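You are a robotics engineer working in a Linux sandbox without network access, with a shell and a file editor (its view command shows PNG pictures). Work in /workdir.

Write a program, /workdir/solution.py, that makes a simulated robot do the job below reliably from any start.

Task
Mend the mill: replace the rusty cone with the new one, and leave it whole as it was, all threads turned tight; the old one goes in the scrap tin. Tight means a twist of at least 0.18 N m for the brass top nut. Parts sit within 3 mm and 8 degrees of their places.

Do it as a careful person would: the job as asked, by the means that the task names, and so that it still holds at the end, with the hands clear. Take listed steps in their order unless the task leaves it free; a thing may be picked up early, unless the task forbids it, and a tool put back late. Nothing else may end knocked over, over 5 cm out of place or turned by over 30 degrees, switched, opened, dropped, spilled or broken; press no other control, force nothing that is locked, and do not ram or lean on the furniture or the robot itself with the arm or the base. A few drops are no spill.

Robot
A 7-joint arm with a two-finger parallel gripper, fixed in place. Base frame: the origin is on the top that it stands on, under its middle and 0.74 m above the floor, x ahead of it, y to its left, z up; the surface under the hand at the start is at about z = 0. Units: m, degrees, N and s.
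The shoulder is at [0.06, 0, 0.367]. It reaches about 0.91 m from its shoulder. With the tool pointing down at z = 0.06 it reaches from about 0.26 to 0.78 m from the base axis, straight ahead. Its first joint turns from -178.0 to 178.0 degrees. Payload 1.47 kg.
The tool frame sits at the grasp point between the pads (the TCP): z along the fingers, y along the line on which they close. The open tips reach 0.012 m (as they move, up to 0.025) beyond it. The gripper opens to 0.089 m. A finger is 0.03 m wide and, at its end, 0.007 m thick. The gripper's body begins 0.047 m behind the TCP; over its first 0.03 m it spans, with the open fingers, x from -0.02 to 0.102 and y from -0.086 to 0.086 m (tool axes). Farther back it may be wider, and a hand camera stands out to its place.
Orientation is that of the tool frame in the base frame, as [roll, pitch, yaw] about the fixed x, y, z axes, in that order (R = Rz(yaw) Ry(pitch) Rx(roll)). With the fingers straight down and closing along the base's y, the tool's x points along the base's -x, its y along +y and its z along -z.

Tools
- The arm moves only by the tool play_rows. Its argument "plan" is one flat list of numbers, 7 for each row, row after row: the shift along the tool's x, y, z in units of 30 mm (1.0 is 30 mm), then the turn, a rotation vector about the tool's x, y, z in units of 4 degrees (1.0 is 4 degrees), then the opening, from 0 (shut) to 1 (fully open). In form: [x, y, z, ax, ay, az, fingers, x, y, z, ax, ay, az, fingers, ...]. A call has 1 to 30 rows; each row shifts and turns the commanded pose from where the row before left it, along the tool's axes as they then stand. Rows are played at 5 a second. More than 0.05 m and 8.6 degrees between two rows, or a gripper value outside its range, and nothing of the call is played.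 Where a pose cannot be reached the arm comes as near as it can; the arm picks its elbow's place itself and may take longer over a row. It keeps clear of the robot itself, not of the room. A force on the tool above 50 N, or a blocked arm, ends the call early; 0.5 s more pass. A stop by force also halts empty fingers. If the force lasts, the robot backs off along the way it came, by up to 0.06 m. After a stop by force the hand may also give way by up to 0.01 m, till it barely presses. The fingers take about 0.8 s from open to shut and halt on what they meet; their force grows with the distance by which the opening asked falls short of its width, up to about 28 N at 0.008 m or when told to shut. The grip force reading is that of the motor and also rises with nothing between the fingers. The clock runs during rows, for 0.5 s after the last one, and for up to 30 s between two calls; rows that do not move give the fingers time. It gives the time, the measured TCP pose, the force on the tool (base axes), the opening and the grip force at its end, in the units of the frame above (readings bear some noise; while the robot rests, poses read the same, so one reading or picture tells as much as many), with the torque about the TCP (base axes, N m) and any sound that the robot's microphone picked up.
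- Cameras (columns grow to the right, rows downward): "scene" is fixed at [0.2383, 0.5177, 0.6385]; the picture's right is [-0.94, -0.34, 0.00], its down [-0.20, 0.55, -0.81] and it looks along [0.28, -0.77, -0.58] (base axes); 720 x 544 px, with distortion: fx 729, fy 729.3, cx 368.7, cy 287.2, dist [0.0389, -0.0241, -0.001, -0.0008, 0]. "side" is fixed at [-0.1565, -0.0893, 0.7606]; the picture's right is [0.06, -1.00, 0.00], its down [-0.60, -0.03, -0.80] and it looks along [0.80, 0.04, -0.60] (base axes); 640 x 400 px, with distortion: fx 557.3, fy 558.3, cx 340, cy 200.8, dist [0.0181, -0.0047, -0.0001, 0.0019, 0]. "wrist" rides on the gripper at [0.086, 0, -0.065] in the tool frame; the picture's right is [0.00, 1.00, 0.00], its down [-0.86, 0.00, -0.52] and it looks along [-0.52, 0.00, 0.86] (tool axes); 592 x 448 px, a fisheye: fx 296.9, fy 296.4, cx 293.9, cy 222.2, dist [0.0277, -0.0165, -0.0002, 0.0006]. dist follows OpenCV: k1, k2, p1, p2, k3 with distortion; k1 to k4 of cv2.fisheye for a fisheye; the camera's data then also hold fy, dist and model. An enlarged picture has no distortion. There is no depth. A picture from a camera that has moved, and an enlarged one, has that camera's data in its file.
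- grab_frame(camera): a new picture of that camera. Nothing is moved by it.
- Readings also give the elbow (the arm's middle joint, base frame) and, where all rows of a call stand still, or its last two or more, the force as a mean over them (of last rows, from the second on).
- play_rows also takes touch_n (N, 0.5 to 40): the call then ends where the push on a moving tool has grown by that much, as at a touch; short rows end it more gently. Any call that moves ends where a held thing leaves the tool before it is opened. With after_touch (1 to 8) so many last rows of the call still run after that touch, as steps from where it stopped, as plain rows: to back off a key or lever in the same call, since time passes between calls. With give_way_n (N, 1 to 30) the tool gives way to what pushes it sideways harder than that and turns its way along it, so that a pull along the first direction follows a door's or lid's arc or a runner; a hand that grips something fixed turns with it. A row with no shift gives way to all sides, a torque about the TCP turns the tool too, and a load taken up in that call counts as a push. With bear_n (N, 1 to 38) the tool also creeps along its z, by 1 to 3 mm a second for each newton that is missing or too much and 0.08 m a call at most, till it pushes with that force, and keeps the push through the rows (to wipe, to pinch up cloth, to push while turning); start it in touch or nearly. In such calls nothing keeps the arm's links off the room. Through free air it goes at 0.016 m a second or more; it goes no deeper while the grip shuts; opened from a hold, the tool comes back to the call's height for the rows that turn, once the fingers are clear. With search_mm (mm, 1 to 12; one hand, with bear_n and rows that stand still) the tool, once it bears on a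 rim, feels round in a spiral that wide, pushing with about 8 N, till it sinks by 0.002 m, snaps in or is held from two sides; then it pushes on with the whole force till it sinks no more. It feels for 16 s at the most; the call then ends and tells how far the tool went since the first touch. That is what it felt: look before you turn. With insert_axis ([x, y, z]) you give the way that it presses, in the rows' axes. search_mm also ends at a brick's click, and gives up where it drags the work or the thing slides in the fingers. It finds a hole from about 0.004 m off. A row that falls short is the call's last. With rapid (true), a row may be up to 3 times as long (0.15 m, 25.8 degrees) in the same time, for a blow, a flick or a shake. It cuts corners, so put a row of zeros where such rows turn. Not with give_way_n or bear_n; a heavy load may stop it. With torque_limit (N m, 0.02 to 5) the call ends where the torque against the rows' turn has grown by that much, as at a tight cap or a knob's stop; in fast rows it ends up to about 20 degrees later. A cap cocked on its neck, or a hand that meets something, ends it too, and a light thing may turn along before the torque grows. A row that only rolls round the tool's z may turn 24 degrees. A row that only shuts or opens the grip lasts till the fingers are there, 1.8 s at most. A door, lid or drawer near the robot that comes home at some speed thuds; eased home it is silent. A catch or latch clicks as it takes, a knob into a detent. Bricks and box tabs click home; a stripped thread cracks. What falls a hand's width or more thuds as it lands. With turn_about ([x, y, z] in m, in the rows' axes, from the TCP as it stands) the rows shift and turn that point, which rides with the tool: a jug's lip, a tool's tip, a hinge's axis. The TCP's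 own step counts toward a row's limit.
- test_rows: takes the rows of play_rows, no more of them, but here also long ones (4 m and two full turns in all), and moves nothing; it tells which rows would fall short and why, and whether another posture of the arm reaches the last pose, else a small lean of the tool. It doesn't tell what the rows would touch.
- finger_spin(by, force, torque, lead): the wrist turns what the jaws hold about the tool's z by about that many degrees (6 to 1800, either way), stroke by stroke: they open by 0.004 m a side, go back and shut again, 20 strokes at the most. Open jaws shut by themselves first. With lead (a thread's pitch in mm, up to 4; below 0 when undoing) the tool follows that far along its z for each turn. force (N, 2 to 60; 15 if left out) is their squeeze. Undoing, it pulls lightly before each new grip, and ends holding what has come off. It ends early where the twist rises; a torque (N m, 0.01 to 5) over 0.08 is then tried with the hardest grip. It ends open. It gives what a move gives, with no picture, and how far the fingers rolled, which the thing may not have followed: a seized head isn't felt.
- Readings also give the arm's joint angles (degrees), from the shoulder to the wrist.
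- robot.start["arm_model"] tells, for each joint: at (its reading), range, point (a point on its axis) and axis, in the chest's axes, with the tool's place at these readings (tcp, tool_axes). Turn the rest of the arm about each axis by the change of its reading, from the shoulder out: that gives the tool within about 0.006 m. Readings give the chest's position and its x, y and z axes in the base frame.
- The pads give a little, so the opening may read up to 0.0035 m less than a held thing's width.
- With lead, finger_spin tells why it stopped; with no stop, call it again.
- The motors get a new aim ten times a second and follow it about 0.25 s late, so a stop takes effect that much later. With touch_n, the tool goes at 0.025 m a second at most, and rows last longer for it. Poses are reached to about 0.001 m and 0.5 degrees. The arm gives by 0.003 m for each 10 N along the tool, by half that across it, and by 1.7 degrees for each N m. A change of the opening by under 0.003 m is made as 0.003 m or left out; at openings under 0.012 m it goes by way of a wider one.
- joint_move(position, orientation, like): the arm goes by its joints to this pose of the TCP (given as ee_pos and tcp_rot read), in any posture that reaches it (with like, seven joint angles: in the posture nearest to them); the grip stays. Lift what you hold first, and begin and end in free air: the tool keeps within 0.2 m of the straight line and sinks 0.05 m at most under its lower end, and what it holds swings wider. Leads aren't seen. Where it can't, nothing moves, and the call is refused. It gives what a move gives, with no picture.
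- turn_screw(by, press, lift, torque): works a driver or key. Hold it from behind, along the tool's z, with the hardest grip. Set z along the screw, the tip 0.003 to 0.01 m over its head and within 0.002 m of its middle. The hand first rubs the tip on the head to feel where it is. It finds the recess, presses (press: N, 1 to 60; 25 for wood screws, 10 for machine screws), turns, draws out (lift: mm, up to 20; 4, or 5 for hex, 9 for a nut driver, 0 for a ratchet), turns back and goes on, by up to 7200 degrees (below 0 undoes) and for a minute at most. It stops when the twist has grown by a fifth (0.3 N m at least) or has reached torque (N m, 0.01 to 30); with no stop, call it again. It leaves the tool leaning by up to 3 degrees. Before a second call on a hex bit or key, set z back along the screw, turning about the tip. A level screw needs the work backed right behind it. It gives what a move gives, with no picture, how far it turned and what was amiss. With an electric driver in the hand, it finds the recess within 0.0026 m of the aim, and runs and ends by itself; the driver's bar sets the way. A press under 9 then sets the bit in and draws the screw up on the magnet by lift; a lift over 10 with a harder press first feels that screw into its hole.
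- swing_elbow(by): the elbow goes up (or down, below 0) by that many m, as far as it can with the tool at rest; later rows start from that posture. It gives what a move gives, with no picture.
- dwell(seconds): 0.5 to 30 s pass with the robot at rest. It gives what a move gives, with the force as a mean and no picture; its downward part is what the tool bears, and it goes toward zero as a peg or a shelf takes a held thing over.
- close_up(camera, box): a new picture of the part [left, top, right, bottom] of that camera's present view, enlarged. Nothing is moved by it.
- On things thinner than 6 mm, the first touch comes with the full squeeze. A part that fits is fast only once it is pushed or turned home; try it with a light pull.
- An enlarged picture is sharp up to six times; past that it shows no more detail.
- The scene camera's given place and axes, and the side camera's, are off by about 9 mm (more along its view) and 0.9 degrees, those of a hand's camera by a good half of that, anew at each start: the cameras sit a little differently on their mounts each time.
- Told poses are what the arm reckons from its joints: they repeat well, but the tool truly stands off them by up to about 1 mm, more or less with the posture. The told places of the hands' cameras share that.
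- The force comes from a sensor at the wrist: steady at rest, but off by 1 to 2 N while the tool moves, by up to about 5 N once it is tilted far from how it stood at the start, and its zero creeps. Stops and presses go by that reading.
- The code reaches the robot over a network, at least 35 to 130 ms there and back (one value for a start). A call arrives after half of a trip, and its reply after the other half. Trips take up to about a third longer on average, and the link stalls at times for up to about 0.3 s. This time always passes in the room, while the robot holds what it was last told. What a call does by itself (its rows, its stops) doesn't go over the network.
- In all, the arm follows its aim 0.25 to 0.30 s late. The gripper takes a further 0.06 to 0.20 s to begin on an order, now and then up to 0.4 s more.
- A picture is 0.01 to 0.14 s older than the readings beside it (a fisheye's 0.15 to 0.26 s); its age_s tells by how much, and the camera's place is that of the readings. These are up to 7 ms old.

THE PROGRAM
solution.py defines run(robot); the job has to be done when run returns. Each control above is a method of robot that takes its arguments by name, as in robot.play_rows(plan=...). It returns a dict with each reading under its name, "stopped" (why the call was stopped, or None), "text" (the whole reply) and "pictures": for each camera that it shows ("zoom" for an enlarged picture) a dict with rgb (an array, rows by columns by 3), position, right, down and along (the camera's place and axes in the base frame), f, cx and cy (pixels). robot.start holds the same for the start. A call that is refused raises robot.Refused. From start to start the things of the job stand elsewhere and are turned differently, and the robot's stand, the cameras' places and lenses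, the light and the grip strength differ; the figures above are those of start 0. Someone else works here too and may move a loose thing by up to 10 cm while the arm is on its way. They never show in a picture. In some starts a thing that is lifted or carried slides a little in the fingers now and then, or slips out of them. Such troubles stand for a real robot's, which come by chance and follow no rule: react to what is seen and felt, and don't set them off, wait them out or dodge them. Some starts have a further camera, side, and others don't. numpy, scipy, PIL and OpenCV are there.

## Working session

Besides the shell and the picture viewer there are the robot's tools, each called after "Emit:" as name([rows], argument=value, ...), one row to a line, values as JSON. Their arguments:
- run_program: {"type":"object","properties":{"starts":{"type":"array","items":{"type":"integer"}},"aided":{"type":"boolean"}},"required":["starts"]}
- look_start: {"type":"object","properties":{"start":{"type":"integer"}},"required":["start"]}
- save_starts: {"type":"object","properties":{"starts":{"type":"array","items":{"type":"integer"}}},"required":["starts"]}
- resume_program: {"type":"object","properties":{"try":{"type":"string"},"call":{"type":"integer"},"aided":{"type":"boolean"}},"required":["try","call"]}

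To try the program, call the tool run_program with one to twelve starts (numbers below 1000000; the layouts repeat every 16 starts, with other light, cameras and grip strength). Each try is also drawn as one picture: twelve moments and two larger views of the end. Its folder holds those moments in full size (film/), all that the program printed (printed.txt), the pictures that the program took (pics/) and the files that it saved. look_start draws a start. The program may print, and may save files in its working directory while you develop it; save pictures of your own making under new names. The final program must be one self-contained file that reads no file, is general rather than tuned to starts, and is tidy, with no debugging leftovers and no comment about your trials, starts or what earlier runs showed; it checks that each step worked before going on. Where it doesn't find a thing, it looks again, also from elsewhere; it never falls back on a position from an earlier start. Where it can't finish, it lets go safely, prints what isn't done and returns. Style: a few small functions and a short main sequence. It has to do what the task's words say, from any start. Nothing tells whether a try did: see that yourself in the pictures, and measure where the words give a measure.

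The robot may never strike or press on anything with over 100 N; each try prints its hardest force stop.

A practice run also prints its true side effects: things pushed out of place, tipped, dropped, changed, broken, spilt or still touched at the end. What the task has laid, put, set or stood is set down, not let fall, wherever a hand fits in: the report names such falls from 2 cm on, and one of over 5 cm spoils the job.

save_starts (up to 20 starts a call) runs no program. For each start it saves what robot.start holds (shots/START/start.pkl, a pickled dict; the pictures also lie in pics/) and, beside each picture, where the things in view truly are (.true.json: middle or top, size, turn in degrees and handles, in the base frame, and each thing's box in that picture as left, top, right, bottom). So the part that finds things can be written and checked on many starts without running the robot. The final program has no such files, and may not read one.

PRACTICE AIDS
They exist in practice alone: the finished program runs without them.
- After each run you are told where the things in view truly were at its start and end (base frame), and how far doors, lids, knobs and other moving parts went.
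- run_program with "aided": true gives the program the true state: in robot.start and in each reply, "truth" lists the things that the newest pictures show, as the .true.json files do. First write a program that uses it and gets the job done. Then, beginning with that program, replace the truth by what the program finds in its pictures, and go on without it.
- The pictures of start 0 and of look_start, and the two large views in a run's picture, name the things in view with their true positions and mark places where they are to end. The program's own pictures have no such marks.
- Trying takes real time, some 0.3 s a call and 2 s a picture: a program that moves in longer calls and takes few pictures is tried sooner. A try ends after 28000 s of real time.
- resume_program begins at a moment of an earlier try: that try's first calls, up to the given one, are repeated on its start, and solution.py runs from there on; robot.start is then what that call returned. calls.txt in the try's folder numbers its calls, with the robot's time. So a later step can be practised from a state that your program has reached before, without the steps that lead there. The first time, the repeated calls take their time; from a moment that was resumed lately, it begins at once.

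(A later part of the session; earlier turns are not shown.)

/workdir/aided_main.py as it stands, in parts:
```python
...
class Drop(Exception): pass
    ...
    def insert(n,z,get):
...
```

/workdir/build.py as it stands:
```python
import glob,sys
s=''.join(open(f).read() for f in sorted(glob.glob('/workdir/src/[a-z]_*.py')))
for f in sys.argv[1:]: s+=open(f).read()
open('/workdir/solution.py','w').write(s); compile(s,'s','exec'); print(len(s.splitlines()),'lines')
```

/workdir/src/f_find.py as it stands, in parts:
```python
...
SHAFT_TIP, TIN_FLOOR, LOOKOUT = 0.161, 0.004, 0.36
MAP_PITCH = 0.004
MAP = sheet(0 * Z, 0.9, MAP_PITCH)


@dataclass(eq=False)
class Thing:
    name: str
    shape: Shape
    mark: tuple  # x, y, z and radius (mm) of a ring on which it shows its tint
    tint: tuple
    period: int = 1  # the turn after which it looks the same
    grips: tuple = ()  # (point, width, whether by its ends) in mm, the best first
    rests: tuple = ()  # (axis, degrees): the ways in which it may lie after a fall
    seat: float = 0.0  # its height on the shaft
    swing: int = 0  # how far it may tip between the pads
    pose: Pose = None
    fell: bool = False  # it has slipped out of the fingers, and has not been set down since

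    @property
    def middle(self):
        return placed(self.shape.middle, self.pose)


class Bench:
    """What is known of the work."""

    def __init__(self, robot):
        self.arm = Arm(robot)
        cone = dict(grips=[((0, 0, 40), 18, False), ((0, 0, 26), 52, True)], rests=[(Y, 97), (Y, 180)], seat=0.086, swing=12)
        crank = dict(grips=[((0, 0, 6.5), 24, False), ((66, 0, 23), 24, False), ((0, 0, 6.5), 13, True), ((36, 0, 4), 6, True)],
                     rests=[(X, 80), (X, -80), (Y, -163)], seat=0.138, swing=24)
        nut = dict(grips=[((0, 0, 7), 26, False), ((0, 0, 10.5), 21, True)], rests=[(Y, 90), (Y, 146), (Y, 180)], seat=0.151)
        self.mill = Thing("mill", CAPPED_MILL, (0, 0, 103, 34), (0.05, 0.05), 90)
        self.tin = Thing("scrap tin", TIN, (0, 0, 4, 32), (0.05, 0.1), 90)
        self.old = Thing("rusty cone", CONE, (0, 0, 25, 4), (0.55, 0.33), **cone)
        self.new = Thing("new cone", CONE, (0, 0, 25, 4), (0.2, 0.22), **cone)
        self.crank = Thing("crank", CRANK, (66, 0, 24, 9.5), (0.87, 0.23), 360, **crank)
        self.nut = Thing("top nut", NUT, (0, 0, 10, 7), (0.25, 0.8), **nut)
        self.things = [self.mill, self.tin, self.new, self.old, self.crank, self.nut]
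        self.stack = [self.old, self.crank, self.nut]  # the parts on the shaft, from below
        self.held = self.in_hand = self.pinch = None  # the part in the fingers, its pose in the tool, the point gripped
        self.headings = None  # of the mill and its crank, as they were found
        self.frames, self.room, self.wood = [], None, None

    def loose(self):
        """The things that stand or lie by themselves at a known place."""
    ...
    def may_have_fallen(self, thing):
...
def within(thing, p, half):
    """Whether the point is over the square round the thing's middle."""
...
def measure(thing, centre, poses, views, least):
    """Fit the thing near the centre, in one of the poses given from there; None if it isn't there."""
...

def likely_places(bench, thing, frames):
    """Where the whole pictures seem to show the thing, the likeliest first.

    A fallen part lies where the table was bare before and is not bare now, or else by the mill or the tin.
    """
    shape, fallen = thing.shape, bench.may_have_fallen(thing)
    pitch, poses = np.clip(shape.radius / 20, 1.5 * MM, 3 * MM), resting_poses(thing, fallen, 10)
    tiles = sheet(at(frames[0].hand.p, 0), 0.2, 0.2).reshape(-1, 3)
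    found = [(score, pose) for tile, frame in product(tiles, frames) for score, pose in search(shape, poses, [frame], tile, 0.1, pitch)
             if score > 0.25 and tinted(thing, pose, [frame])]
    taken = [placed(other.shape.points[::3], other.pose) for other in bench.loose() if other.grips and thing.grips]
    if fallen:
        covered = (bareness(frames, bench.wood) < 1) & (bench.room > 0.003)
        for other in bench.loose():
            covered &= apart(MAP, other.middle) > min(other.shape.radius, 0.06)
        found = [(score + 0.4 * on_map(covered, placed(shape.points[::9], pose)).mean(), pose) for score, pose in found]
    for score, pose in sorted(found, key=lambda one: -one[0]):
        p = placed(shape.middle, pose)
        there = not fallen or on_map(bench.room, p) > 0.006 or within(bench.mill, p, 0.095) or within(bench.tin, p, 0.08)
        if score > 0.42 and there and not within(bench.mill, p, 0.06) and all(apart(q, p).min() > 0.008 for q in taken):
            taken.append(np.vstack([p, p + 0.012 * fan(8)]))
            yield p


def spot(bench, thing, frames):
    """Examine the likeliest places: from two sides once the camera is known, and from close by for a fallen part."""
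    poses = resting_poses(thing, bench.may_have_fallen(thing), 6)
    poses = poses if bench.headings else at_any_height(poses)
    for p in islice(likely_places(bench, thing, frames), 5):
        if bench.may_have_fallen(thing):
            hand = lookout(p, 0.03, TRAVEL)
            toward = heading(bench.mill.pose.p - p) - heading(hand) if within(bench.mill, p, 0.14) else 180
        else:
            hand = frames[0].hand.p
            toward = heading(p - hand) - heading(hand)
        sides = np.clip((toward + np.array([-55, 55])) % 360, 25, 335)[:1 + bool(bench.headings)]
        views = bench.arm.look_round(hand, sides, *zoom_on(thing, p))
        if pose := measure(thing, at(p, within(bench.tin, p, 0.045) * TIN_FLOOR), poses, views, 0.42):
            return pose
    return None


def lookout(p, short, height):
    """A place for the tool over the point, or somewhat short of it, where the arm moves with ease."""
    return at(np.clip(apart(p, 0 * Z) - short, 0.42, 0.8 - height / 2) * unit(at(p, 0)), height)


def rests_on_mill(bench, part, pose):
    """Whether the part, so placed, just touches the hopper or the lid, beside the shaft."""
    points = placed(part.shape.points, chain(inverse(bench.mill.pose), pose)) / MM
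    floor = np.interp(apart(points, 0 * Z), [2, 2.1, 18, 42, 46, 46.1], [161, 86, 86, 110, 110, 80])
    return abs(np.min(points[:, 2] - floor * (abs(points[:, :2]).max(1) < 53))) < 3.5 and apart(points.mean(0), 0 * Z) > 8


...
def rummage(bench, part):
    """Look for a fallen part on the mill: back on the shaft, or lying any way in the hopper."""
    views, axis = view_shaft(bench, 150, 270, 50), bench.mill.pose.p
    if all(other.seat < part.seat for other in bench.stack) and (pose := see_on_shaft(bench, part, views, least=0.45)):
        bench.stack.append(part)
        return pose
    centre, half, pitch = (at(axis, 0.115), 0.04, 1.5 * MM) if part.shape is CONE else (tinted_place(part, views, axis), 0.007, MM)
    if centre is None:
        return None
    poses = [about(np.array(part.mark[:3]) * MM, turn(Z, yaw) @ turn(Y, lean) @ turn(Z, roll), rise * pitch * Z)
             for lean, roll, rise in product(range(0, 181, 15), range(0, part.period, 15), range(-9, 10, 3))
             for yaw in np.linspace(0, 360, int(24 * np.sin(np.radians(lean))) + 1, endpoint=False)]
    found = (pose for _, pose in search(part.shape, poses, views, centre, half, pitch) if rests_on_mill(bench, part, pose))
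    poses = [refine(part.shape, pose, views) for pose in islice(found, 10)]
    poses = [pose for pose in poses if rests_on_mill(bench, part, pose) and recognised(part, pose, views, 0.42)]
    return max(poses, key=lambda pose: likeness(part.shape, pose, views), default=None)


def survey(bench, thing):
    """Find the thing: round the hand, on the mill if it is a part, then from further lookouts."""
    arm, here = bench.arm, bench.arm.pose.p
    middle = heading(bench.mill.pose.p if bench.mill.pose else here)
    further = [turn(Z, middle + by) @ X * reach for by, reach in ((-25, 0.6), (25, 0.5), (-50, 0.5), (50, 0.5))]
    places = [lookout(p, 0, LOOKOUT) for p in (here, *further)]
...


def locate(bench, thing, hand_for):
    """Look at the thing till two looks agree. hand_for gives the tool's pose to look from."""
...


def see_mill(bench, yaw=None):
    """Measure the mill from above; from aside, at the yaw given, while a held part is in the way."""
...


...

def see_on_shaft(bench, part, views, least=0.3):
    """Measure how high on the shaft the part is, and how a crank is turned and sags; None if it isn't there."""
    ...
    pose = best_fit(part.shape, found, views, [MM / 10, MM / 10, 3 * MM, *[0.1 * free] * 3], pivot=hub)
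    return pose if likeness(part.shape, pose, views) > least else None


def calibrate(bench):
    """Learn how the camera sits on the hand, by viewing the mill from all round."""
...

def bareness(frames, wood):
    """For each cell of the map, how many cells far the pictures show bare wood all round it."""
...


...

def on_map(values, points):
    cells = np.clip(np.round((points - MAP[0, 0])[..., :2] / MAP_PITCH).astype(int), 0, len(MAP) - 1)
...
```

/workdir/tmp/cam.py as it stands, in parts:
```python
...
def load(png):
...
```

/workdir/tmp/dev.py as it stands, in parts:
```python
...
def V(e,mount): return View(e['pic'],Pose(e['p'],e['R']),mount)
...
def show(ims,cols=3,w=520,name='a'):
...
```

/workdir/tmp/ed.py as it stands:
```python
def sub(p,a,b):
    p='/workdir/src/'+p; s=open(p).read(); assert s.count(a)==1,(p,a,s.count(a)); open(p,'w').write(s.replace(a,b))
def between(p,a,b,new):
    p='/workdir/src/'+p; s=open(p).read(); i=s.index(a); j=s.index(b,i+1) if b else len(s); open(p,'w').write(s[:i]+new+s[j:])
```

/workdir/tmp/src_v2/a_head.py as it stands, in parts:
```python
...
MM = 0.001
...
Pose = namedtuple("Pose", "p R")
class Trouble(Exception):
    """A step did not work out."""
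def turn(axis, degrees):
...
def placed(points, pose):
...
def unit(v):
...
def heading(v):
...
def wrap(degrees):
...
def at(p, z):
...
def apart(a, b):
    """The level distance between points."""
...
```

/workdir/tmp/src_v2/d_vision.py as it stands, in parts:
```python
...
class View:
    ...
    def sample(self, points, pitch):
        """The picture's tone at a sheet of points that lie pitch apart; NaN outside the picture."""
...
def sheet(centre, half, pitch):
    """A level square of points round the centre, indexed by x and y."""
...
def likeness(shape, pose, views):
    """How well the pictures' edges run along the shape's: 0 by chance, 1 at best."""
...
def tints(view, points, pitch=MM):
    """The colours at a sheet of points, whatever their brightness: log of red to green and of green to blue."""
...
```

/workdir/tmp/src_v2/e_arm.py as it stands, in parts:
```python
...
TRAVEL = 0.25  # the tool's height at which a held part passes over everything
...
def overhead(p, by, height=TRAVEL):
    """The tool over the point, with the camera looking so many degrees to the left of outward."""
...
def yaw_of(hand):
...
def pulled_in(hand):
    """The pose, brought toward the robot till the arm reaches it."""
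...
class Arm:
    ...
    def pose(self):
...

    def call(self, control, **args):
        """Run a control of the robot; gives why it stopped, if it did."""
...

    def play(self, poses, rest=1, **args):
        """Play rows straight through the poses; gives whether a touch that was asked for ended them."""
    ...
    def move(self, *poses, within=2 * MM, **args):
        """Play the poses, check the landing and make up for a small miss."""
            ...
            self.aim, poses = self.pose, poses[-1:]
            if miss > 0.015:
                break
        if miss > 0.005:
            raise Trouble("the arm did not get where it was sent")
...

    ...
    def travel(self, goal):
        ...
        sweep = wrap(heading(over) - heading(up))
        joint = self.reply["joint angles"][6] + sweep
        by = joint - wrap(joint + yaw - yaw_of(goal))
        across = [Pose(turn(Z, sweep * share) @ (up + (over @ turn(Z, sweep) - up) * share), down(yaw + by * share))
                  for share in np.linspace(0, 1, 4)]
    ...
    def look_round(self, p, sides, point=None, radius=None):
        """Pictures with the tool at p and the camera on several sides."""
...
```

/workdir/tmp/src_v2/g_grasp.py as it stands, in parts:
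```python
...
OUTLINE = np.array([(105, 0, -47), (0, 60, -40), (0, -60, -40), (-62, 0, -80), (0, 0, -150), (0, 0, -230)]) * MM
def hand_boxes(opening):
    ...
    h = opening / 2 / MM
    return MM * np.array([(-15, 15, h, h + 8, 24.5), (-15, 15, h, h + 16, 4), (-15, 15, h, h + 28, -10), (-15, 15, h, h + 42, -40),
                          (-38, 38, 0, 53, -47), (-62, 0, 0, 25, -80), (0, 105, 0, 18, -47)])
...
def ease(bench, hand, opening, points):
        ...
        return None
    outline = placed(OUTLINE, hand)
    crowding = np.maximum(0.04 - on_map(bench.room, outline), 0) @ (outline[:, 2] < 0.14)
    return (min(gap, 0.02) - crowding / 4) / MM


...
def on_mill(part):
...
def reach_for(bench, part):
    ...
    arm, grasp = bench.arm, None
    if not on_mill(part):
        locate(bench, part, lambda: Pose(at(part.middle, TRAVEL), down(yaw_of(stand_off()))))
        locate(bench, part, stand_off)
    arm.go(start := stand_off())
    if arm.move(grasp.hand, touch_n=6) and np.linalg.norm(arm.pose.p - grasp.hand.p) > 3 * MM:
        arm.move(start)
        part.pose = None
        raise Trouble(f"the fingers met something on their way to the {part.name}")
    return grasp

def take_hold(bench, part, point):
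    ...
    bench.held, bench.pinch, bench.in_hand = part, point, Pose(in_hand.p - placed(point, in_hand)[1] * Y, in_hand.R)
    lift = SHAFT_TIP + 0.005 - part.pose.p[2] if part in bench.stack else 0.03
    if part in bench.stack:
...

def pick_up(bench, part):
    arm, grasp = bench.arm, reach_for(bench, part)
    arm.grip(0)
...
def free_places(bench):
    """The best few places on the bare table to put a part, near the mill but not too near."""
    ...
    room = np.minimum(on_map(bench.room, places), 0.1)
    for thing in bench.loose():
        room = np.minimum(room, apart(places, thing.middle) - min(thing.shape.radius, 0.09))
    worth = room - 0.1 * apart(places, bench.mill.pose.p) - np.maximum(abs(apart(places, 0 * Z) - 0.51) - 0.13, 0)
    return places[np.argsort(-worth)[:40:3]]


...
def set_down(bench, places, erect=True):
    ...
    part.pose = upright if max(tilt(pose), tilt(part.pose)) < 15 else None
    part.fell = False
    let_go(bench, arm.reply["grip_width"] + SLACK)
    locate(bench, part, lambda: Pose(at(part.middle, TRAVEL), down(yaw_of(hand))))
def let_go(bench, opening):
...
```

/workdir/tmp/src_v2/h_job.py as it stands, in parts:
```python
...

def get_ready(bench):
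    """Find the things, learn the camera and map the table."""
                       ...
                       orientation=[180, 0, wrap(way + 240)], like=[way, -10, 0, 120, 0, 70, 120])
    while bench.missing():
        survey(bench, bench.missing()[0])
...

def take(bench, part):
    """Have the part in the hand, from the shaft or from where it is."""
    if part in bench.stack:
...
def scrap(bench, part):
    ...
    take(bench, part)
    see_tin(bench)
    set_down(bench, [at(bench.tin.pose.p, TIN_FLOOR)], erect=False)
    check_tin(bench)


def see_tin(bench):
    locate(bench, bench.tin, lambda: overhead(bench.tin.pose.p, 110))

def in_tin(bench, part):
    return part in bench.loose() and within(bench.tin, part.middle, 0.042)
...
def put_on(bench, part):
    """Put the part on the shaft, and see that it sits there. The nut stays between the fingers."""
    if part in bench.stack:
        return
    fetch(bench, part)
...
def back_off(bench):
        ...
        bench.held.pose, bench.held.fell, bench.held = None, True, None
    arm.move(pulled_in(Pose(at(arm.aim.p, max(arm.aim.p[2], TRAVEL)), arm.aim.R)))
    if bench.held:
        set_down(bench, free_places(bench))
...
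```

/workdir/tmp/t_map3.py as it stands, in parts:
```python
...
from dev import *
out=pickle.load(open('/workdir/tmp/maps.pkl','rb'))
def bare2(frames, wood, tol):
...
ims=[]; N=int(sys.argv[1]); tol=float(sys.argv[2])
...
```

View /workdir/tmp/a.png

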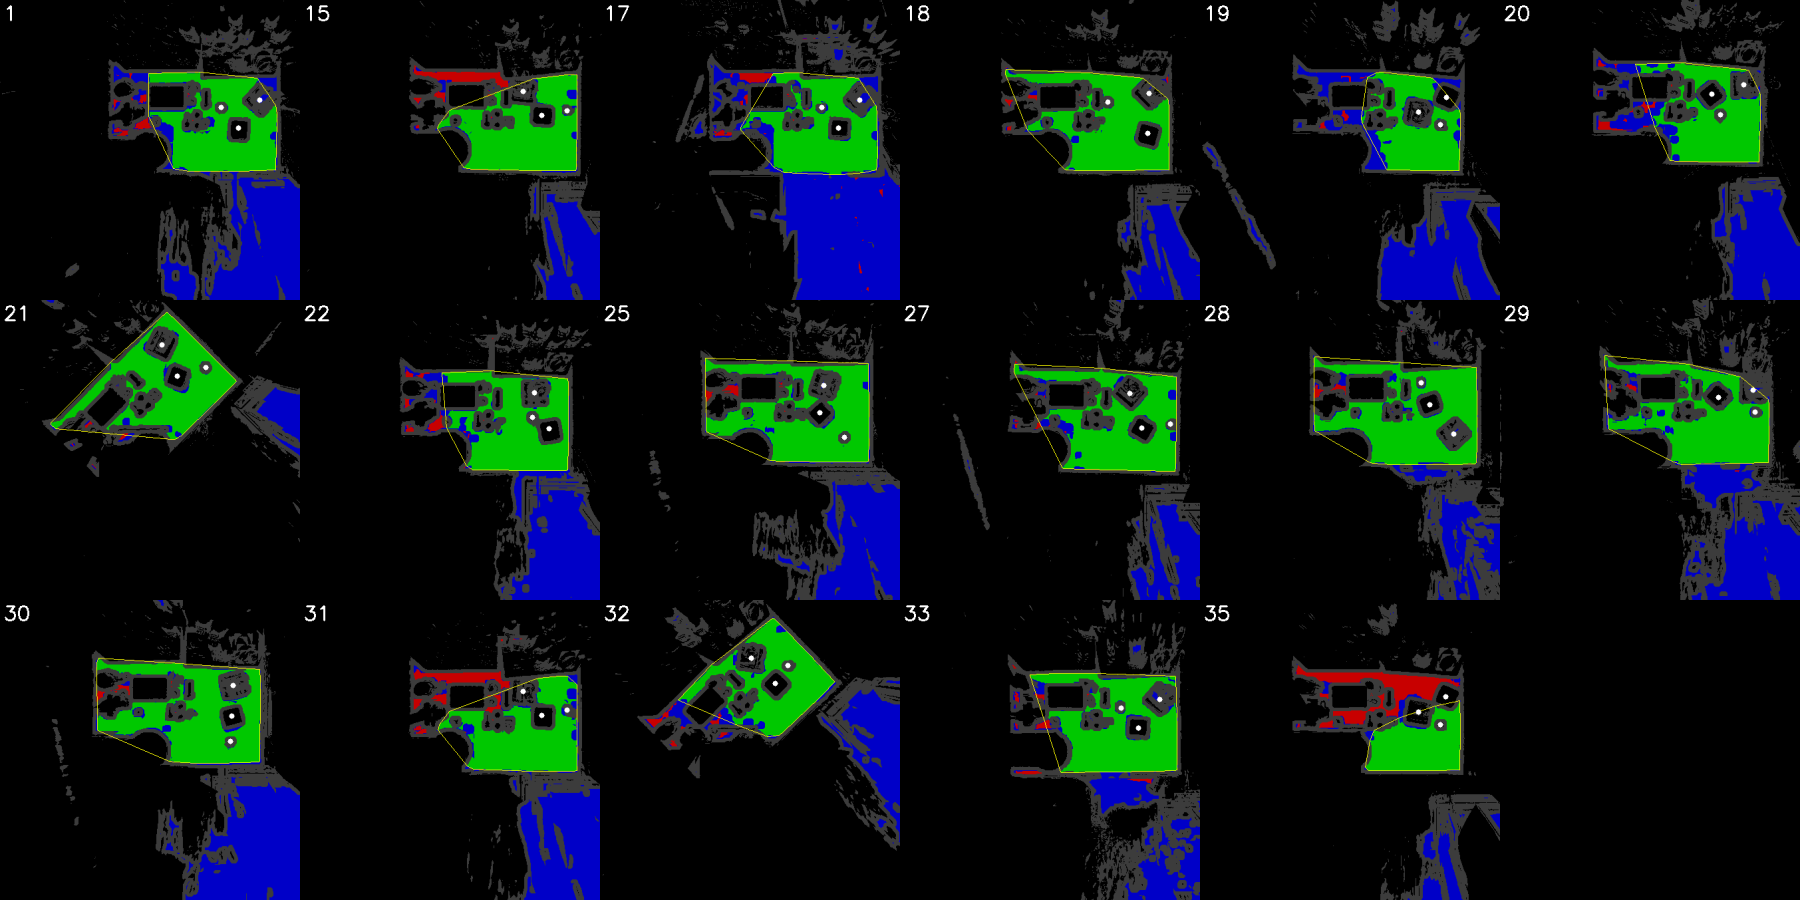

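```bash
cd /workdir && sed -n '66,215p' runs/019_start29/trace.txt | grep -E 'finger|see_on|!!|touch_n|==' | sed -E 's/ +/ /g' | cut -c1-330
```

```text
 see_on_shaft top nut like 0.80 dz0.2 [ 358.9 -619. 161.8] y-0.0 t0.0 err [-0.1 -0. 0.8] y-91 t0
57 152s play_r touch_n=6 [ 359.2 -618.2 177.4] y-240 l-0 F [-0.2 -0.2 0. ] w42.1 j [-58 54 -10 61 9 66 -8] 
58 226s finger by=-900 force=30 lead=-1.25 [ 359.2 -619.4 180.8] y-79 l-0 F [0.1 0.1 0. ] w40.0 j [ -72 55 14 59 -13 68 -159] -881.0 
60 302s finger by=-900 force=30 lead=-1.25 [ 358.7 -618.9 184.6] y-79 l0 F [ 0. -0.1 0.2] w39.2 j [ -72 54 13 61 -12 66 -159] -900.0 
62 347s finger by=-900 force=30 lead=-1.25 [ 358.7 -618.6 190.8] y-80 l0 F [-0.2 -0.1 -0.5] w25.7 j [ -71 54 13 60 -12 68 -159] -540.0 it has come off its thread and is still held
63 348s play_r touch_n=15 [ 358.6 -619.2 193.6] y-80 l0 F [-0.2 -0.4 -0.9] w25.7 j [ -71 54 13 60 -12 68 -159] 
== set_down cpu28 mb363
!! EMULATED DROP
!! TROUBLE the part slipped out of the fingers
== back_off cpu28 mb363
== survey top nut cpu28 mb363
== rummage top nut cpu28 mb363
 see_on_shaft top nut like 0.74 dz7.6 [ 358.7 -619.2 169.2] y-0.0 t0.0 err [-0.3 -0.2 0.2] y64 t0
== gather cpu29 mb363
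== put_aside top nut cpu29 mb363
 see_on_shaft top nut like 0.77 dz7.1 [ 358.9 -619. 168.7] y-0.0 t0.0 err [-0.1 -0. -0.3] y64 t0
85 396s play_r touch_n=6 [ 359.1 -618.6 185.9] y-240 l0 F [-0.1 0. -0.3] w41.6 j [-58 54 -12 60 10 67 -9] 
86 431s finger by=-900 force=30 lead=-1.25 [ 358.9 -619.3 185.1] y-237 l0 F [-0.1 -0.3 -0.1] w40.8 j [-58 55 -12 59 10 68 -12] -164.0 it turns too hard, or the strokes slip, at about 0.51 N m
88 496s finger by=-900 force=30 lead=-1.25 [ 359.8 -618.6 186.3] y-154 l0 F [-0.3 -0.6 0.1] w40.5 j [-65 53 1 60 -1 66 -89] -435.0 
90 568s finger by=-900 force=30 lead=-1.25 [ 358. -617.9 189.1] y-70 l0 F [ 0.1 -0.6 -0.2] w39.7 j [ -73 53 15 62 -13 66 -168] -801.0 
92 615s finger by=-900 force=30 lead=-1.25 [ 358.7 -619.2 186.4] y-211 l-0 F [-0.1 -0.3 0.2] w39.7 j [-59 53 -9 61 8 66 -37] -239.0 it turns too hard, or the strokes slip, at about 0.50 N m
94 692s finger by=-900 force=30 lead=-1.25 [ 358.6 -619. 187.2] y4 l-0 F [ 0. -0.4 -0.1] w40.0 j [-48 58 -31 58 27 71 100] -440.0 
96 758s finger by=-900 force=30 lead=-1.25 [ 358.3 -618.7 187.8] y-162 l0 F [-0.6 -0.3 -0.3] w40.5 j [-64 53 0 61 -1 66 -82] -556.0 
98 829s finger by=-900 force=30 lead=-1.25 [ 358.1 -618.6 188.7] y-77 l0 F [-0.2 -0.4 0.1] w39.7 j [ -72 54 13 61 -13 67 -161] -801.0 
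100 898s finger by=-900 force=30 lead=-1.25 [ 357.8 -618.4 187.4] y-80 l-0 F [-0.2 -0.7 -0.3] w40.0 j [ -71 54 13 60 -12 67 -159] -721.0 
!! TROUBLE the top nut does not come off
== back_off cpu30 mb363
== gather cpu30 mb363
== put_aside top nut cpu30 mb363
 see_on_shaft top nut like 0.79 dz6.5 [ 357.7 -618.6 168.1] y-0.0 t0.0 err [ 0.7 0.4 -0.9] y-83 t0
113 925s play_r touch_n=6 [ 357.6 -618.5 184.7] y-240 l-0 F [-0.2 -0.6 0.1] w41.6 j [-57 54 -12 61 11 66 -9] 
114 992s finger by=-900 force=30 lead=-1.25 [ 357.7 -618.7 185.9] y44 l1 F [-0.1 -1. 0.3] w40.8 j [-51 56 -25 59 23 69 62] -460.0 
116 1056s finger by=-900 force=30 lead=-1.25 [ 358.3 -618.4 187.2] y-197 l-0 F [-0.2 -0.7 0.4] w41.3 j [-61 53 -6 61 5 66 -50] -481.0 
118 1094s finger by=-900 force=30 lead=-1.25 [ 357. -617.5 186.9] y-234 l-0 F [-0.2 -0.9 0.1] w40.8 j [-57 53 -13 62 11 66 -16] -124.0 it turns too hard, or the strokes slip, at about 0.50 N m
120 1134s finger by=-900 force=30 lead=-1.25 [ 357.3 -618.1 191.4] y-75 l0 F [-0.2 -0.8 -0.4] w26.7 j [ -73 53 15 61 -12 67 -164] -332.0 it has come off its thread and is still held
121 1135s play_r touch_n=15 [ 357.1 -617.8 193.5] y-75 l0 F [ 0. -0.8 -0.4] w26.7 j [ -73 53 15 61 -12 67 -164] 
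== set_down cpu30 mb363
!! TROUBLE the part slipped out of the fingers
== back_off cpu30 mb363
== survey top nut cpu30 mb363
== rummage top nut cpu30 mb363
 see_on_shaft top nut like 0.73 dz6.6 [ 357.6 -618. 168.1] y-0.0 t0.0 err [ 0.6 -0. -0.9] y122 t0
== gather cpu31 mb363
== put_aside top nut cpu31 mb363
 see_on_shaft top nut like 0.78 dz6.7 [ 357.5 -618. 168.3] y0.0 t0.0 err [ 0.5 0. -0.7] y122 t0
143 1182s play_r touch_n=6 [ 357.3 -618.1 183.1] y-240 l-0 F [-0.1 -0.8 0.4] w41.6 j [-58 54 -12 61 10 66 -9] 
144 1244s finger by=-900 force=30 lead=-1.25 [ 358. -619. 190.4] y89 l0 F [-0.5 -0.8 -0.6] w25.9 j [-55 55 -18 59 15 68 20] -325.0 it has come off its thread and is still held
145 1245s play_r touch_n=15 [ 358.1 -619.1 193.1] y89 l0 F [-0.2 -0.8 -0.6] w25.9 j [-55 54 -18 59 15 69 20] 
== set_down cpu32 mb363
150 1255s play_r touch_n=3 [ 171.3 -500.8 26. ] y39 l-0 F [ 0.2 -0.4 1. ] w25.9 j [-55 43 -21 115 32 27 41] stopped in row 2: the force on the tool changed by as much as was asked; the commanded pose now lies on the row's line, as far along as the tool got
== put_aside crank cpu32 mb363
 see_on_shaft crank like 0.73 dz1.7 [ 360.8 -651.9 152.5] y-85.7 t7.1 err [0.8 0.1 0.5] y-85 t7
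```

```bash
cd /workdir && cp -r src tmp/src_v3 && cat > tmp/e1.py <<'E'
import sys; sys.path.insert(0,'/workdir/tmp')
from ed import *
# arm
sub('e_arm.py','''        joint = self.reply["joint angles"][6] + sweep
        by = joint - wrap(joint + yaw - yaw_of(goal))
''','''        wound = 180 - self.reply["joint angles"][6]
        by = sweep + (yaw_of(goal) - heading(over)) % 360 - wound - wrap(yaw - heading(up) - wound)
''')
sub('e_arm.py','''            if miss > 0.015:
                break
''','''            if miss > 0.015 or self.pushed.any():
                break
''')
sub('e_arm.py','''    def call(self, control, **args):''','''    @property
    def pushed(self):
        """The force on the tool, if it is more than the sensor's drift."""
        force = np.array(self.reply["contact_force"])
        return force * (np.linalg.norm(force) > 10)

    def call(self, control, **args):''')
# find
sub('f_find.py','''MAP = sheet(0 * Z, 0.9, MAP_PITCH)
''','''MAP = sheet(0 * Z, 0.9, MAP_PITCH)
WOOD = (0.28, 0.33)  # the table's tint, roughly
''')
sub('f_find.py','''    swing: int = 0  # how far it may tip between the pads
''','''    swing: int = 0  # how far it may tip between the pads
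    least: float = 0.25  # the likeness that proves it to be on the shaft
''')
sub('f_find.py','''(Y, 180)], seat=0.151)''','''(Y, 180)], seat=0.151, least=0.47)''')
sub('f_find.py','''        self.frames, self.room, self.wood = [], None, None
''','''        self.frames, self.bumps = [], []  # whole pictures, and the tool's poses at which a grasp met something
        self.wood, self.inland, self.room = None, np.ones(MAP.shape[:2]), None
''')
sub('f_find.py','''        covered = (bareness(frames, bench.wood) < 1) & (bench.room > 0.003)''','''        covered = (bareness(frames, bench.wood, 0.2) < 1) & (bench.room > 0.003)''')
sub('f_find.py','''        there = not fallen or on_map(bench.room, p) > 0.006 or within(bench.mill, p, 0.095) or within(bench.tin, p, 0.08)
        if score > 0.42 and there and not within(bench.mill, p, 0.06) and all(apart(q, p).min() > 0.008 for q in taken):
''','''        if score > 0.42 and could_be_at(bench, thing, p) and all(apart(q, p).min() > 0.008 for q in taken):
''')
sub('f_find.py','''def likely_places(bench, thing, frames):
    """Where the whole pictures seem to show the thing, the likeliest first.

    A fallen part lies where the table was bare before and is not bare now, or else by the mill or the tin.
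    """
''','''def could_be_at(bench, thing, p):
    """Nothing lies under the mill. A fallen part lies where the table was bare, or else by the mill or the tin."""
    if within(bench.mill, p, 0.06):
        return False
    return not bench.may_have_fallen(thing) or on_map(bench.room, p) > 0.006 or within(bench.mill, p, 0.095) or within(bench.tin, p, 0.08)


def likely_places(bench, thing, frames):
    """Where the whole pictures seem to show the thing, the likeliest first. A fallen part covers table that was bare."""
''')
sub('f_find.py','hand = lookout(p, 0.03, TRAVEL)','hand = lookout(bench, p - 0.03 * unit(p), TRAVEL)')
sub('f_find.py','''        if pose := measure(thing, at(p, within(bench.tin, p, 0.045) * TIN_FLOOR), poses, views, 0.42):
            return pose
''','''        pose = measure(thing, at(p, within(bench.tin, p, 0.045) * TIN_FLOOR), poses, views, 0.42)
        if pose and could_be_at(bench, thing, placed(thing.shape.middle, pose)):
            return pose
''')
between('f_find.py','def lookout(','def rests_on_mill','''def lookout(bench, p, height):
    """The place for the tool nearest to the point where the arm moves with ease and the hand is well inside the table's edge."""
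    reach = apart(MAP, 0 * Z)
    astray = np.maximum([0.13 - bench.inland, 0.42 - reach, reach - 0.8 + height / 2], 0).sum(0)
    return at(MAP.reshape(-1, 3)[np.argmin(apart(MAP, p) + 5 * astray)], height)


''')
sub('f_find.py','see_on_shaft(bench, part, views, least=0.45)','see_on_shaft(bench, part, views)')
sub('f_find.py','def see_on_shaft(bench, part, views, least=0.3):','def see_on_shaft(bench, part, views):')
sub('f_find.py','likeness(part.shape, pose, views) > least else None\n\n\ndef calibrate','likeness(part.shape, pose, views) > part.least else None\n\n\ndef calibrate')
between('f_find.py','def survey(','def locate(','''def look_out(bench, p):
    """Take whole pictures all round from over the point; at the outset they also show how far the table goes."""
    p = lookout(bench, p, LOOKOUT)
    if bench.room is not None or not bench.frames or apart(p, bench.frames[-1].hand.p) > 0.01:
        bench.frames = bench.frames[-9:] + bench.arm.look_round(p, (60, 180, 300))
        if bench.room is None:
            outline_table(bench)
    return bench.frames[-3:]


def survey(bench, thing):
    """Find the thing: round the hand, on the mill if it is a part, then from further lookouts."""
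    here = bench.arm.pose.p
    middle = heading(bench.mill.pose.p if bench.mill.pose else here)
    places = [here] + [turn(Z, middle + by) @ X * reach for by, reach in ((-25, 0.6), (25, 0.5), (-50, 0.5), (50, 0.5))]
    thing.pose = None
    if bench.may_have_fallen(thing):
        places.insert(int(apart(here, bench.mill.pose.p) > 0.15), None)
    for p in places:
        thing.pose = rummage(bench, thing) if p is None else spot(bench, thing, look_out(bench, p))
        if thing.pose:
            return
    raise Trouble(f"the {thing.name} is nowhere to be seen")


''')
between('f_find.py','def bareness(','def on_map','''def bareness(frames, wood, within_tint):
    """For each cell of the map, how many cells far the pictures show bare wood all round it."""
    room = np.zeros(MAP.shape[:2])
    for frame in frames:
        tone = frame.sample(MAP, MAP_PITCH / 2)
        steep = np.linalg.norm(np.gradient(tone, axis=(0, 1)), axis=0).max(-1)
        bare = (np.linalg.norm(-np.diff(tone) - wood, axis=-1) < within_tint) & (steep < 0.13)
        room = np.maximum(room, ndimage.distance_transform_edt(bare))
    return room


def outline_table(bench):
    """Note the wood's tint, and for each place how far inside the table's edge it is."""
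    seen = np.array([tints(frame, MAP, MAP_PITCH / 2) for frame in bench.frames])
    bench.wood = np.median(seen[np.linalg.norm(seen - WOOD, axis=-1) < 0.13], axis=0)
    patches = ndimage.label(bareness(bench.frames, bench.wood, 0.11) >= 6)[0]
    sure = (patches > 0) & (np.bincount(patches.ravel())[patches] > 400)
    for p in [bench.frames[0].hand.p * 0.6] * (not sure.any()) + [thing.pose.p for thing in bench.loose()]:
        sure |= apart(MAP, p) < 0.05
    table = cv2.fillConvexPoly(np.zeros(sure.shape, np.uint8), cv2.convexHull(cv2.findNonZero(np.uint8(sure))), 1)
    bench.inland = (ndimage.distance_transform_edt(table) - ndimage.distance_transform_edt(1 - table) + 6) * MAP_PITCH


def map_table(bench):
    """Note for each place how far bare table reaches all round it; below 0 where something else is."""
    outline_table(bench)
    room = np.minimum(bareness(bench.frames, bench.wood, 0.2), bench.inland / MAP_PITCH)
    bare = ndimage.distance_transform_edt(room < 6) <= 6
    room = np.where(bare, room, -ndimage.distance_transform_edt(~bare)) * MAP_PITCH
    bench.room = np.where(apart(MAP, bench.new.pose.p) < 0.035, np.maximum(room, 0.01), room)


''')
E
python3 tmp/e1.py && echo ok
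```

```text
ok
```

```bash
cd /workdir && cat > tmp/e2.py <<'E'
import sys; sys.path.insert(0,'/workdir/tmp')
from ed import *
sub('f_find.py','''    for p in [bench.frames[0].hand.p * 0.6] * (not sure.any()) + [thing.pose.p for thing in bench.loose()]:
        sure |= apart(MAP, p) < 0.05
''','''    for thing in bench.loose():
        sure |= apart(MAP, thing.pose.p) < thing.shape.radius / 2
    if not sure.any():
        raise Trouble("the table was not seen")
''')
sub('g_grasp.py','''(-15, 15, h, h + 16, 4), (-15, 15, h, h + 28, -10), (-15, 15, h, h + 42, -40),''','''(-17, 17, h, h + 16, 4), (-19, 19, h, h + 28, -10), (-19, 19, h, h + 42, -40),''')
sub('g_grasp.py','''    outline = placed(OUTLINE, hand)
''','''    outline = placed(OUTLINE, hand)
    if any(abs(placed(OUTLINE, bump) - outline).max() < 0.02 for bump in bench.bumps):
        return None
''')
sub('g_grasp.py','''        arm.move(start)
        part.pose = None
''','''        arm.move(start)
        bench.bumps += [grasp.hand] * (part not in bench.stack)
        part.pose = None
''')
E
python3 tmp/e2.py; python3 - <<'E'
import json,glob
f=glob.glob('/workdir/start0/pics/*wrist*.json')[0]; print(open(f).read()[:600])
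E
```

```text
{"position": [0.2934, 0.0305, 0.4376], "right": [-0.0012, 1.0, -0.0009], "down": [0.8563, 0.0015, 0.5165], "along": [0.5165, -0.0001, -0.8563], "f": 296.9, "cx": 293.9, "cy": 222.2, "fy": 296.4, "dist": [0.0277, -0.0165, -0.0002, 0.0006], "model": "fisheye", "age_s": 0.172}
```

```bash
cd /workdir && cat > tmp/e3.py <<'E'
import sys; sys.path.insert(0,'/workdir/tmp')
from ed import *
sub('g_grasp.py','''(-17, 17, h, h + 16, 4), (-19, 19, h, h + 28, -10), (-19, 19, h, h + 42, -40),''','''(-15, 15, h, h + 16, 4), (-15, 15, h, h + 28, -10), (-15, 15, h, h + 42, -40),''')
sub('g_grasp.py','''    if not on_mill(part):
        locate(''','''    if not on_mill(part):
        for other in bench.loose() if part.fell else ():
            if other is not bench.mill and 0 < apart(other.middle, part.middle) < 0.12:
                see_from_above(bench, other)
        locate(''')
sub('f_find.py','''def see_mill(bench, yaw=None):''','''def see_from_above(bench, thing):
    locate(bench, thing, lambda: overhead(thing.middle, 110))


def see_mill(bench, yaw=None):''')
between('h_job.py','def see_tin(','def in_tin','')
sub('h_job.py','''    see_tin(bench)
    set_down''','''    see_from_above(bench, bench.tin)
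    set_down''')
sub('h_job.py','''    see_tin(bench)
    locate(bench, bench.old, lambda: overhead(bench.old.middle, 110))
''','''    see_from_above(bench, bench.tin)
    see_from_above(bench, bench.old)
''')
between('h_job.py','def get_ready(','    while bench.missing','''def straighten(arm):
    """Bring the arm into a plain posture with the elbow up, high over the table."""
    way, high = heading(arm.pose.p), max(arm.pose.p[2], 0.38)
    arm.play([pulled_in(Pose(at(arm.aim.p, high), arm.aim.R))])
    arm.call("joint_move", position=at(turn(Z, way) @ X * 0.5, high).tolist(),
             orientation=[180, 0, wrap(way + 240)], like=[way, -10, 0, 120, 0, 70, 120])


def get_ready(bench):
    """Find the things, learn the camera and map the table."""
    if not bench.frames or abs(np.take(bench.arm.reply["joint angles"], [1, 2, 4])).max() > 80:
        straighten(bench.arm)
''')
sub('h_job.py','''    arm.move(pulled_in(Pose(at(arm.aim.p, max(arm.aim.p[2], TRAVEL)), arm.aim.R)))
''','''    arm.play([pulled_in(Pose(at(arm.aim.p + 0.3 * MM * arm.pushed, max(arm.aim.p[2], TRAVEL)), arm.aim.R))])
''')
E
python3 tmp/e3.py; python3 build.py; cat tmp/t_fall.py | head -40
```

```text
1199 lines
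exec(open('/workdir/tmp/dev.py').read())
from multiprocessing import Pool
class A: pass
def bench_of(d,st):
    old=Arm.__init__; Arm.__init__=lambda s,r:None; b=Bench(None); Arm.__init__=old
    for t in b.things: t.pose=st['poses'][t.name] and Pose(*st['poses'][t.name])
    b.stack=[t for n in st['stack'] for t in b.things if t.name==n]; b.headings=st['headings']
    b.frames=[V(e,d['mount']) for e in d['log'][1:d['states']['samples'][0]['frames'][0]] if e['pic'].get('model')=='fisheye'][:9]
    new=b.new.pose; b.new.pose=Pose(np.array([t for t in (tr(e,'new cone') for e in d['log']) if t][0]['centre']),np.eye(3)); map_table(b); b.new.pose=new
    return b
def samples():
    for run in sorted(glob.glob('/workdir/runs/016*')):
        d=pickle.load(open(run+'/log.pkl','rb'))
        for i,s in enumerate(d['states']['samples']):
            if s['zooms']: yield os.path.basename(run),i,s['truth']['centre'][2]>.07
def res(th,pose,vs,t):
    if pose is None: return 'None'
    return f"like {likeness(th.shape,pose,vs):.2f} err {((placed(th.shape.middle,pose)-t['centre'])*1000).round()} t{tilt(pose):.0f}"
def one(a):
    d=L2(a[0]); s=d['states']['samples'][a[1]]; b=bench_of(d,s['state']); th=[t for t in b.things if t.name==s['part']][0]; t=s['truth']; c=np.array(t['centre'])
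    t0=time.time(); P=list(islice(likely_places(b,th,[V(d['log'][k],d['mount']) for k in s['frames']]),12))
    r=[i+1 for i,p in enumerate(P) if apart(p,c)<.016]; out=f"{a[0][9:]} {th.name} t{t['tilt']} rank {r[:1]} {time.time()-t0:.0f}s"
    for zz in (s["zooms"][:2],s["zooms"][2::2]):
        if zz:
            vs=[V(d['log'][k],d['mount']) for k in zz]
            out+=' | '+res(th,measure(th,at(P[r[0]-1] if r else c,0),resting_poses(th,True,6),vs,0.1),vs,t)
    return out
if __name__=='__main__':
    print('\n'.join(Pool(2).map(one,[a for a in samples() if not a[2]],1)))
```

```bash
cd /workdir && cat > tmp/e4.py <<'E'
import sys; sys.path.insert(0,'/workdir/tmp')
from ed import *
sub('f_find.py','and has not been set down since','and has not been taken up since')
sub('g_grasp.py','''    part.fell = False
    let_go(''','''    let_go(''')
sub('g_grasp.py','''    lift = SHAFT_TIP + 0.005''','''    part.fell = False
    lift = SHAFT_TIP + 0.005''')
sub('h_job.py','''        pick_up(bench, part)
        hand = over_shaft''','''        take(bench, part)
        hand = over_shaft''')
sub('h_job.py','''    """Put the part on the shaft, and see that it sits there. The nut stays between the fingers."""
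    if part in bench.stack:
''','''    """Put the part on the shaft, anew if it fell there, and see that it sits. The nut stays between the fingers."""
    if part in bench.stack and (part is bench.nut or not part.fell):
''')
E
python3 tmp/e4.py; cat > tmp/t_map4.py <<'E'
import sys; sys.path.insert(0,'/workdir/tmp')
from dev import *
out=pickle.load(open('/workdir/tmp/maps.pkl','rb')); ims=[]
for n,o in sorted(out.items()):
    old=Arm.__init__; Arm.__init__=lambda s,r:None; b=Bench(None); Arm.__init__=old
    for e in o['frames']: e['pic']['rgb']=cv2.imdecode(e['pic']['rgb'],1)
    b.frames=[V(e,np.zeros(6)) for e in o['frames'][:3]]; outline_table(b); first=b.inland>0.13
    for t in b.things: t.pose=o['st']['poses'][t.name] and Pose(*o['st']['poses'][t.name])
    b.frames=[V(e,o['st']['mount']) for e in o['frames'][-12:]]; map_table(b); room=b.room
    im=np.zeros(room.shape+(3,),np.uint8); im[...,1]=np.clip(room*2000,0,200)+50*(room>0); im[...,0]=np.where(room<0,70,0)
    for m,c in ((b.inland>0.13,(255,255,0)),(first,(255,0,255))): cv2.drawContours(im,cv2.findContours(np.uint8(m),0,1)[0],-1,c,1)
    def dot(p,c,r):
        i,j=np.round((p[:2]+.9)/.004).astype(int); cv2.circle(im,(int(j),int(i)),r,c,-1)
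    for t in b.loose(): dot(t.pose.p,(255,255,255),4)
    for p in free_places(b): dot(p,(0,0,255),2)
    dot(0*Z,(255,255,255),2)
    im=im[::-1,::-1][20:320,130:430].copy(); cv2.putText(im,str(n),(5,30),0,1,(255,255,255),2); ims.append(im)
show(ims,6,300)
E
python3 tmp/t_map4.py; time python3 tmp/t_fall.py
```

```text
10 top nut t90 rank [1] 14s | None
10 crank t76 rank [1] 19s | like 0.62 err [-1. -2. -0.] t87
10 rusty cone t0 rank [2] 8s | like 0.73 err [-0.  0. -0.] t0 | like 0.76 err [-0. -0.  0.] t0
10 new cone t0 rank [1] 8s | like 0.55 err [-1.  0. -0.] t0 | like 0.58 err [-1. -0.  0.] t0
12 crank t76 rank [1] 18s | like 0.54 err [ 2. -0.  1.] t77 | like 0.70 err [1. 1. 1.] t77
12 new cone t0 rank [1] 8s | like 0.69 err [ 2.  1. -0.] t0 | like 0.63 err [1. 1. 0.] t0
14 crank t76 rank [1] 18s | like 0.45 err [-1. -1.  1.] t78 | like 0.77 err [-0. -0.  0.] t78
3 top nut t146 rank [1] 14s | like 0.48 err [-0.  1.  0.] t154
4 crank t76 rank [1] 19s | like 0.52 err [-0.  2.  1.] t77 | like 0.66 err [-0.  2.  2.] t76
4 rusty cone t0 rank [2] 8s | like 0.64 err [ 0.  3. -0.] t0 | like 0.76 err [0. 2. 0.] t0
4 new cone t0 rank [2] 8s | like 0.48 err [-0.  1.  0.] t0 | like 0.59 err [0. 1. 0.] t0
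8 top nut t0 rank [1] 14s | like 0.86 err [-2.  1. -0.] t0 | like 0.83 err [-2.  1. -0.] t0
8 crank t90 rank [1] 19s | like 0.61 err [-0. -0.  1.] t90 | like 0.66 err [1. 1. 3.] t77
8 rusty cone t97 rank [2] 9s | like 0.68 err [-1.  1.  0.] t97 | like 0.64 err [-1.  1.  0.] t97
9 top nut t0 rank [1] 14s | like 0.74 err [-2. -0. -0.] t0 | like 0.84 err [-0.  2. -0.] t0
9 crank t76 rank [1] 19s | like 0.32 err [ 0. -3.  2.] t80 | like 0.50 err [1. 1. 7.] t78
9 rusty cone t57 rank [4] 8s | like 0.33 err [ -5.   2. -15.] t97
9 new cone t97 rank [1] 8s | like 0.42 err [ 0. -1.  0.] t97 | like 0.47 err [-2.  1.  0.] t97
real	2m33.858s
user	4m53.940s
sys	0m1.537s
```

View /workdir/tmp/a.png

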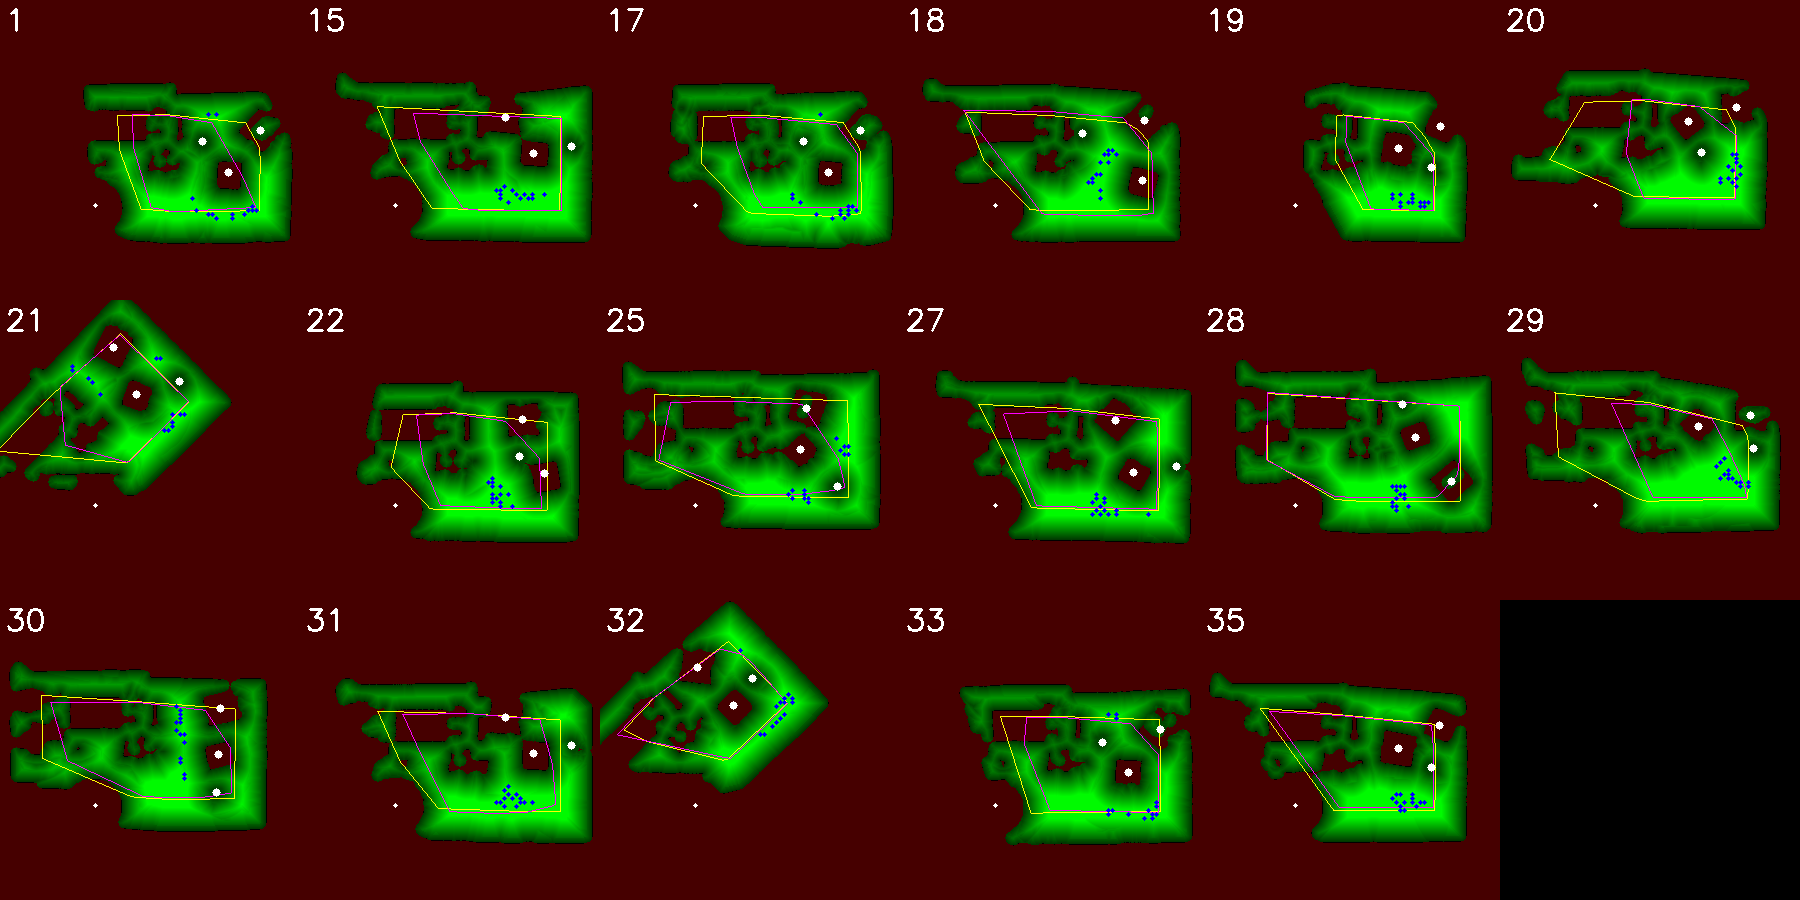

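```bash
cd /workdir && cat > tmp/e5.py <<'E'
import sys; sys.path.insert(0,'/workdir/tmp')
from ed import *
between('g_grasp.py','def free_places(','def plan_set_down','''def free_places(bench):
    """The best few places to put a part: on bare table, away from its edge, near the mill and in easy reach."""
    places = MAP[::4, ::4].reshape(-1, 3)
    room = np.minimum(on_map(bench.room, places), 0.1)
    for thing in bench.loose():
        room = np.minimum(room, apart(places, thing.middle) - min(thing.shape.radius, 0.09))
    worth = room + 0.15 * np.minimum(on_map(bench.inland, places), 0.2) - 0.1 * apart(places, bench.mill.pose.p)
    worth -= np.maximum(abs(apart(places, 0 * Z) - 0.51) - 0.13, 0)
    return places[np.argsort(-worth)[:40:3]]


''')
E
python3 tmp/e5.py; python3 build.py tmp/foot.py
```

```text
1278 lines
```

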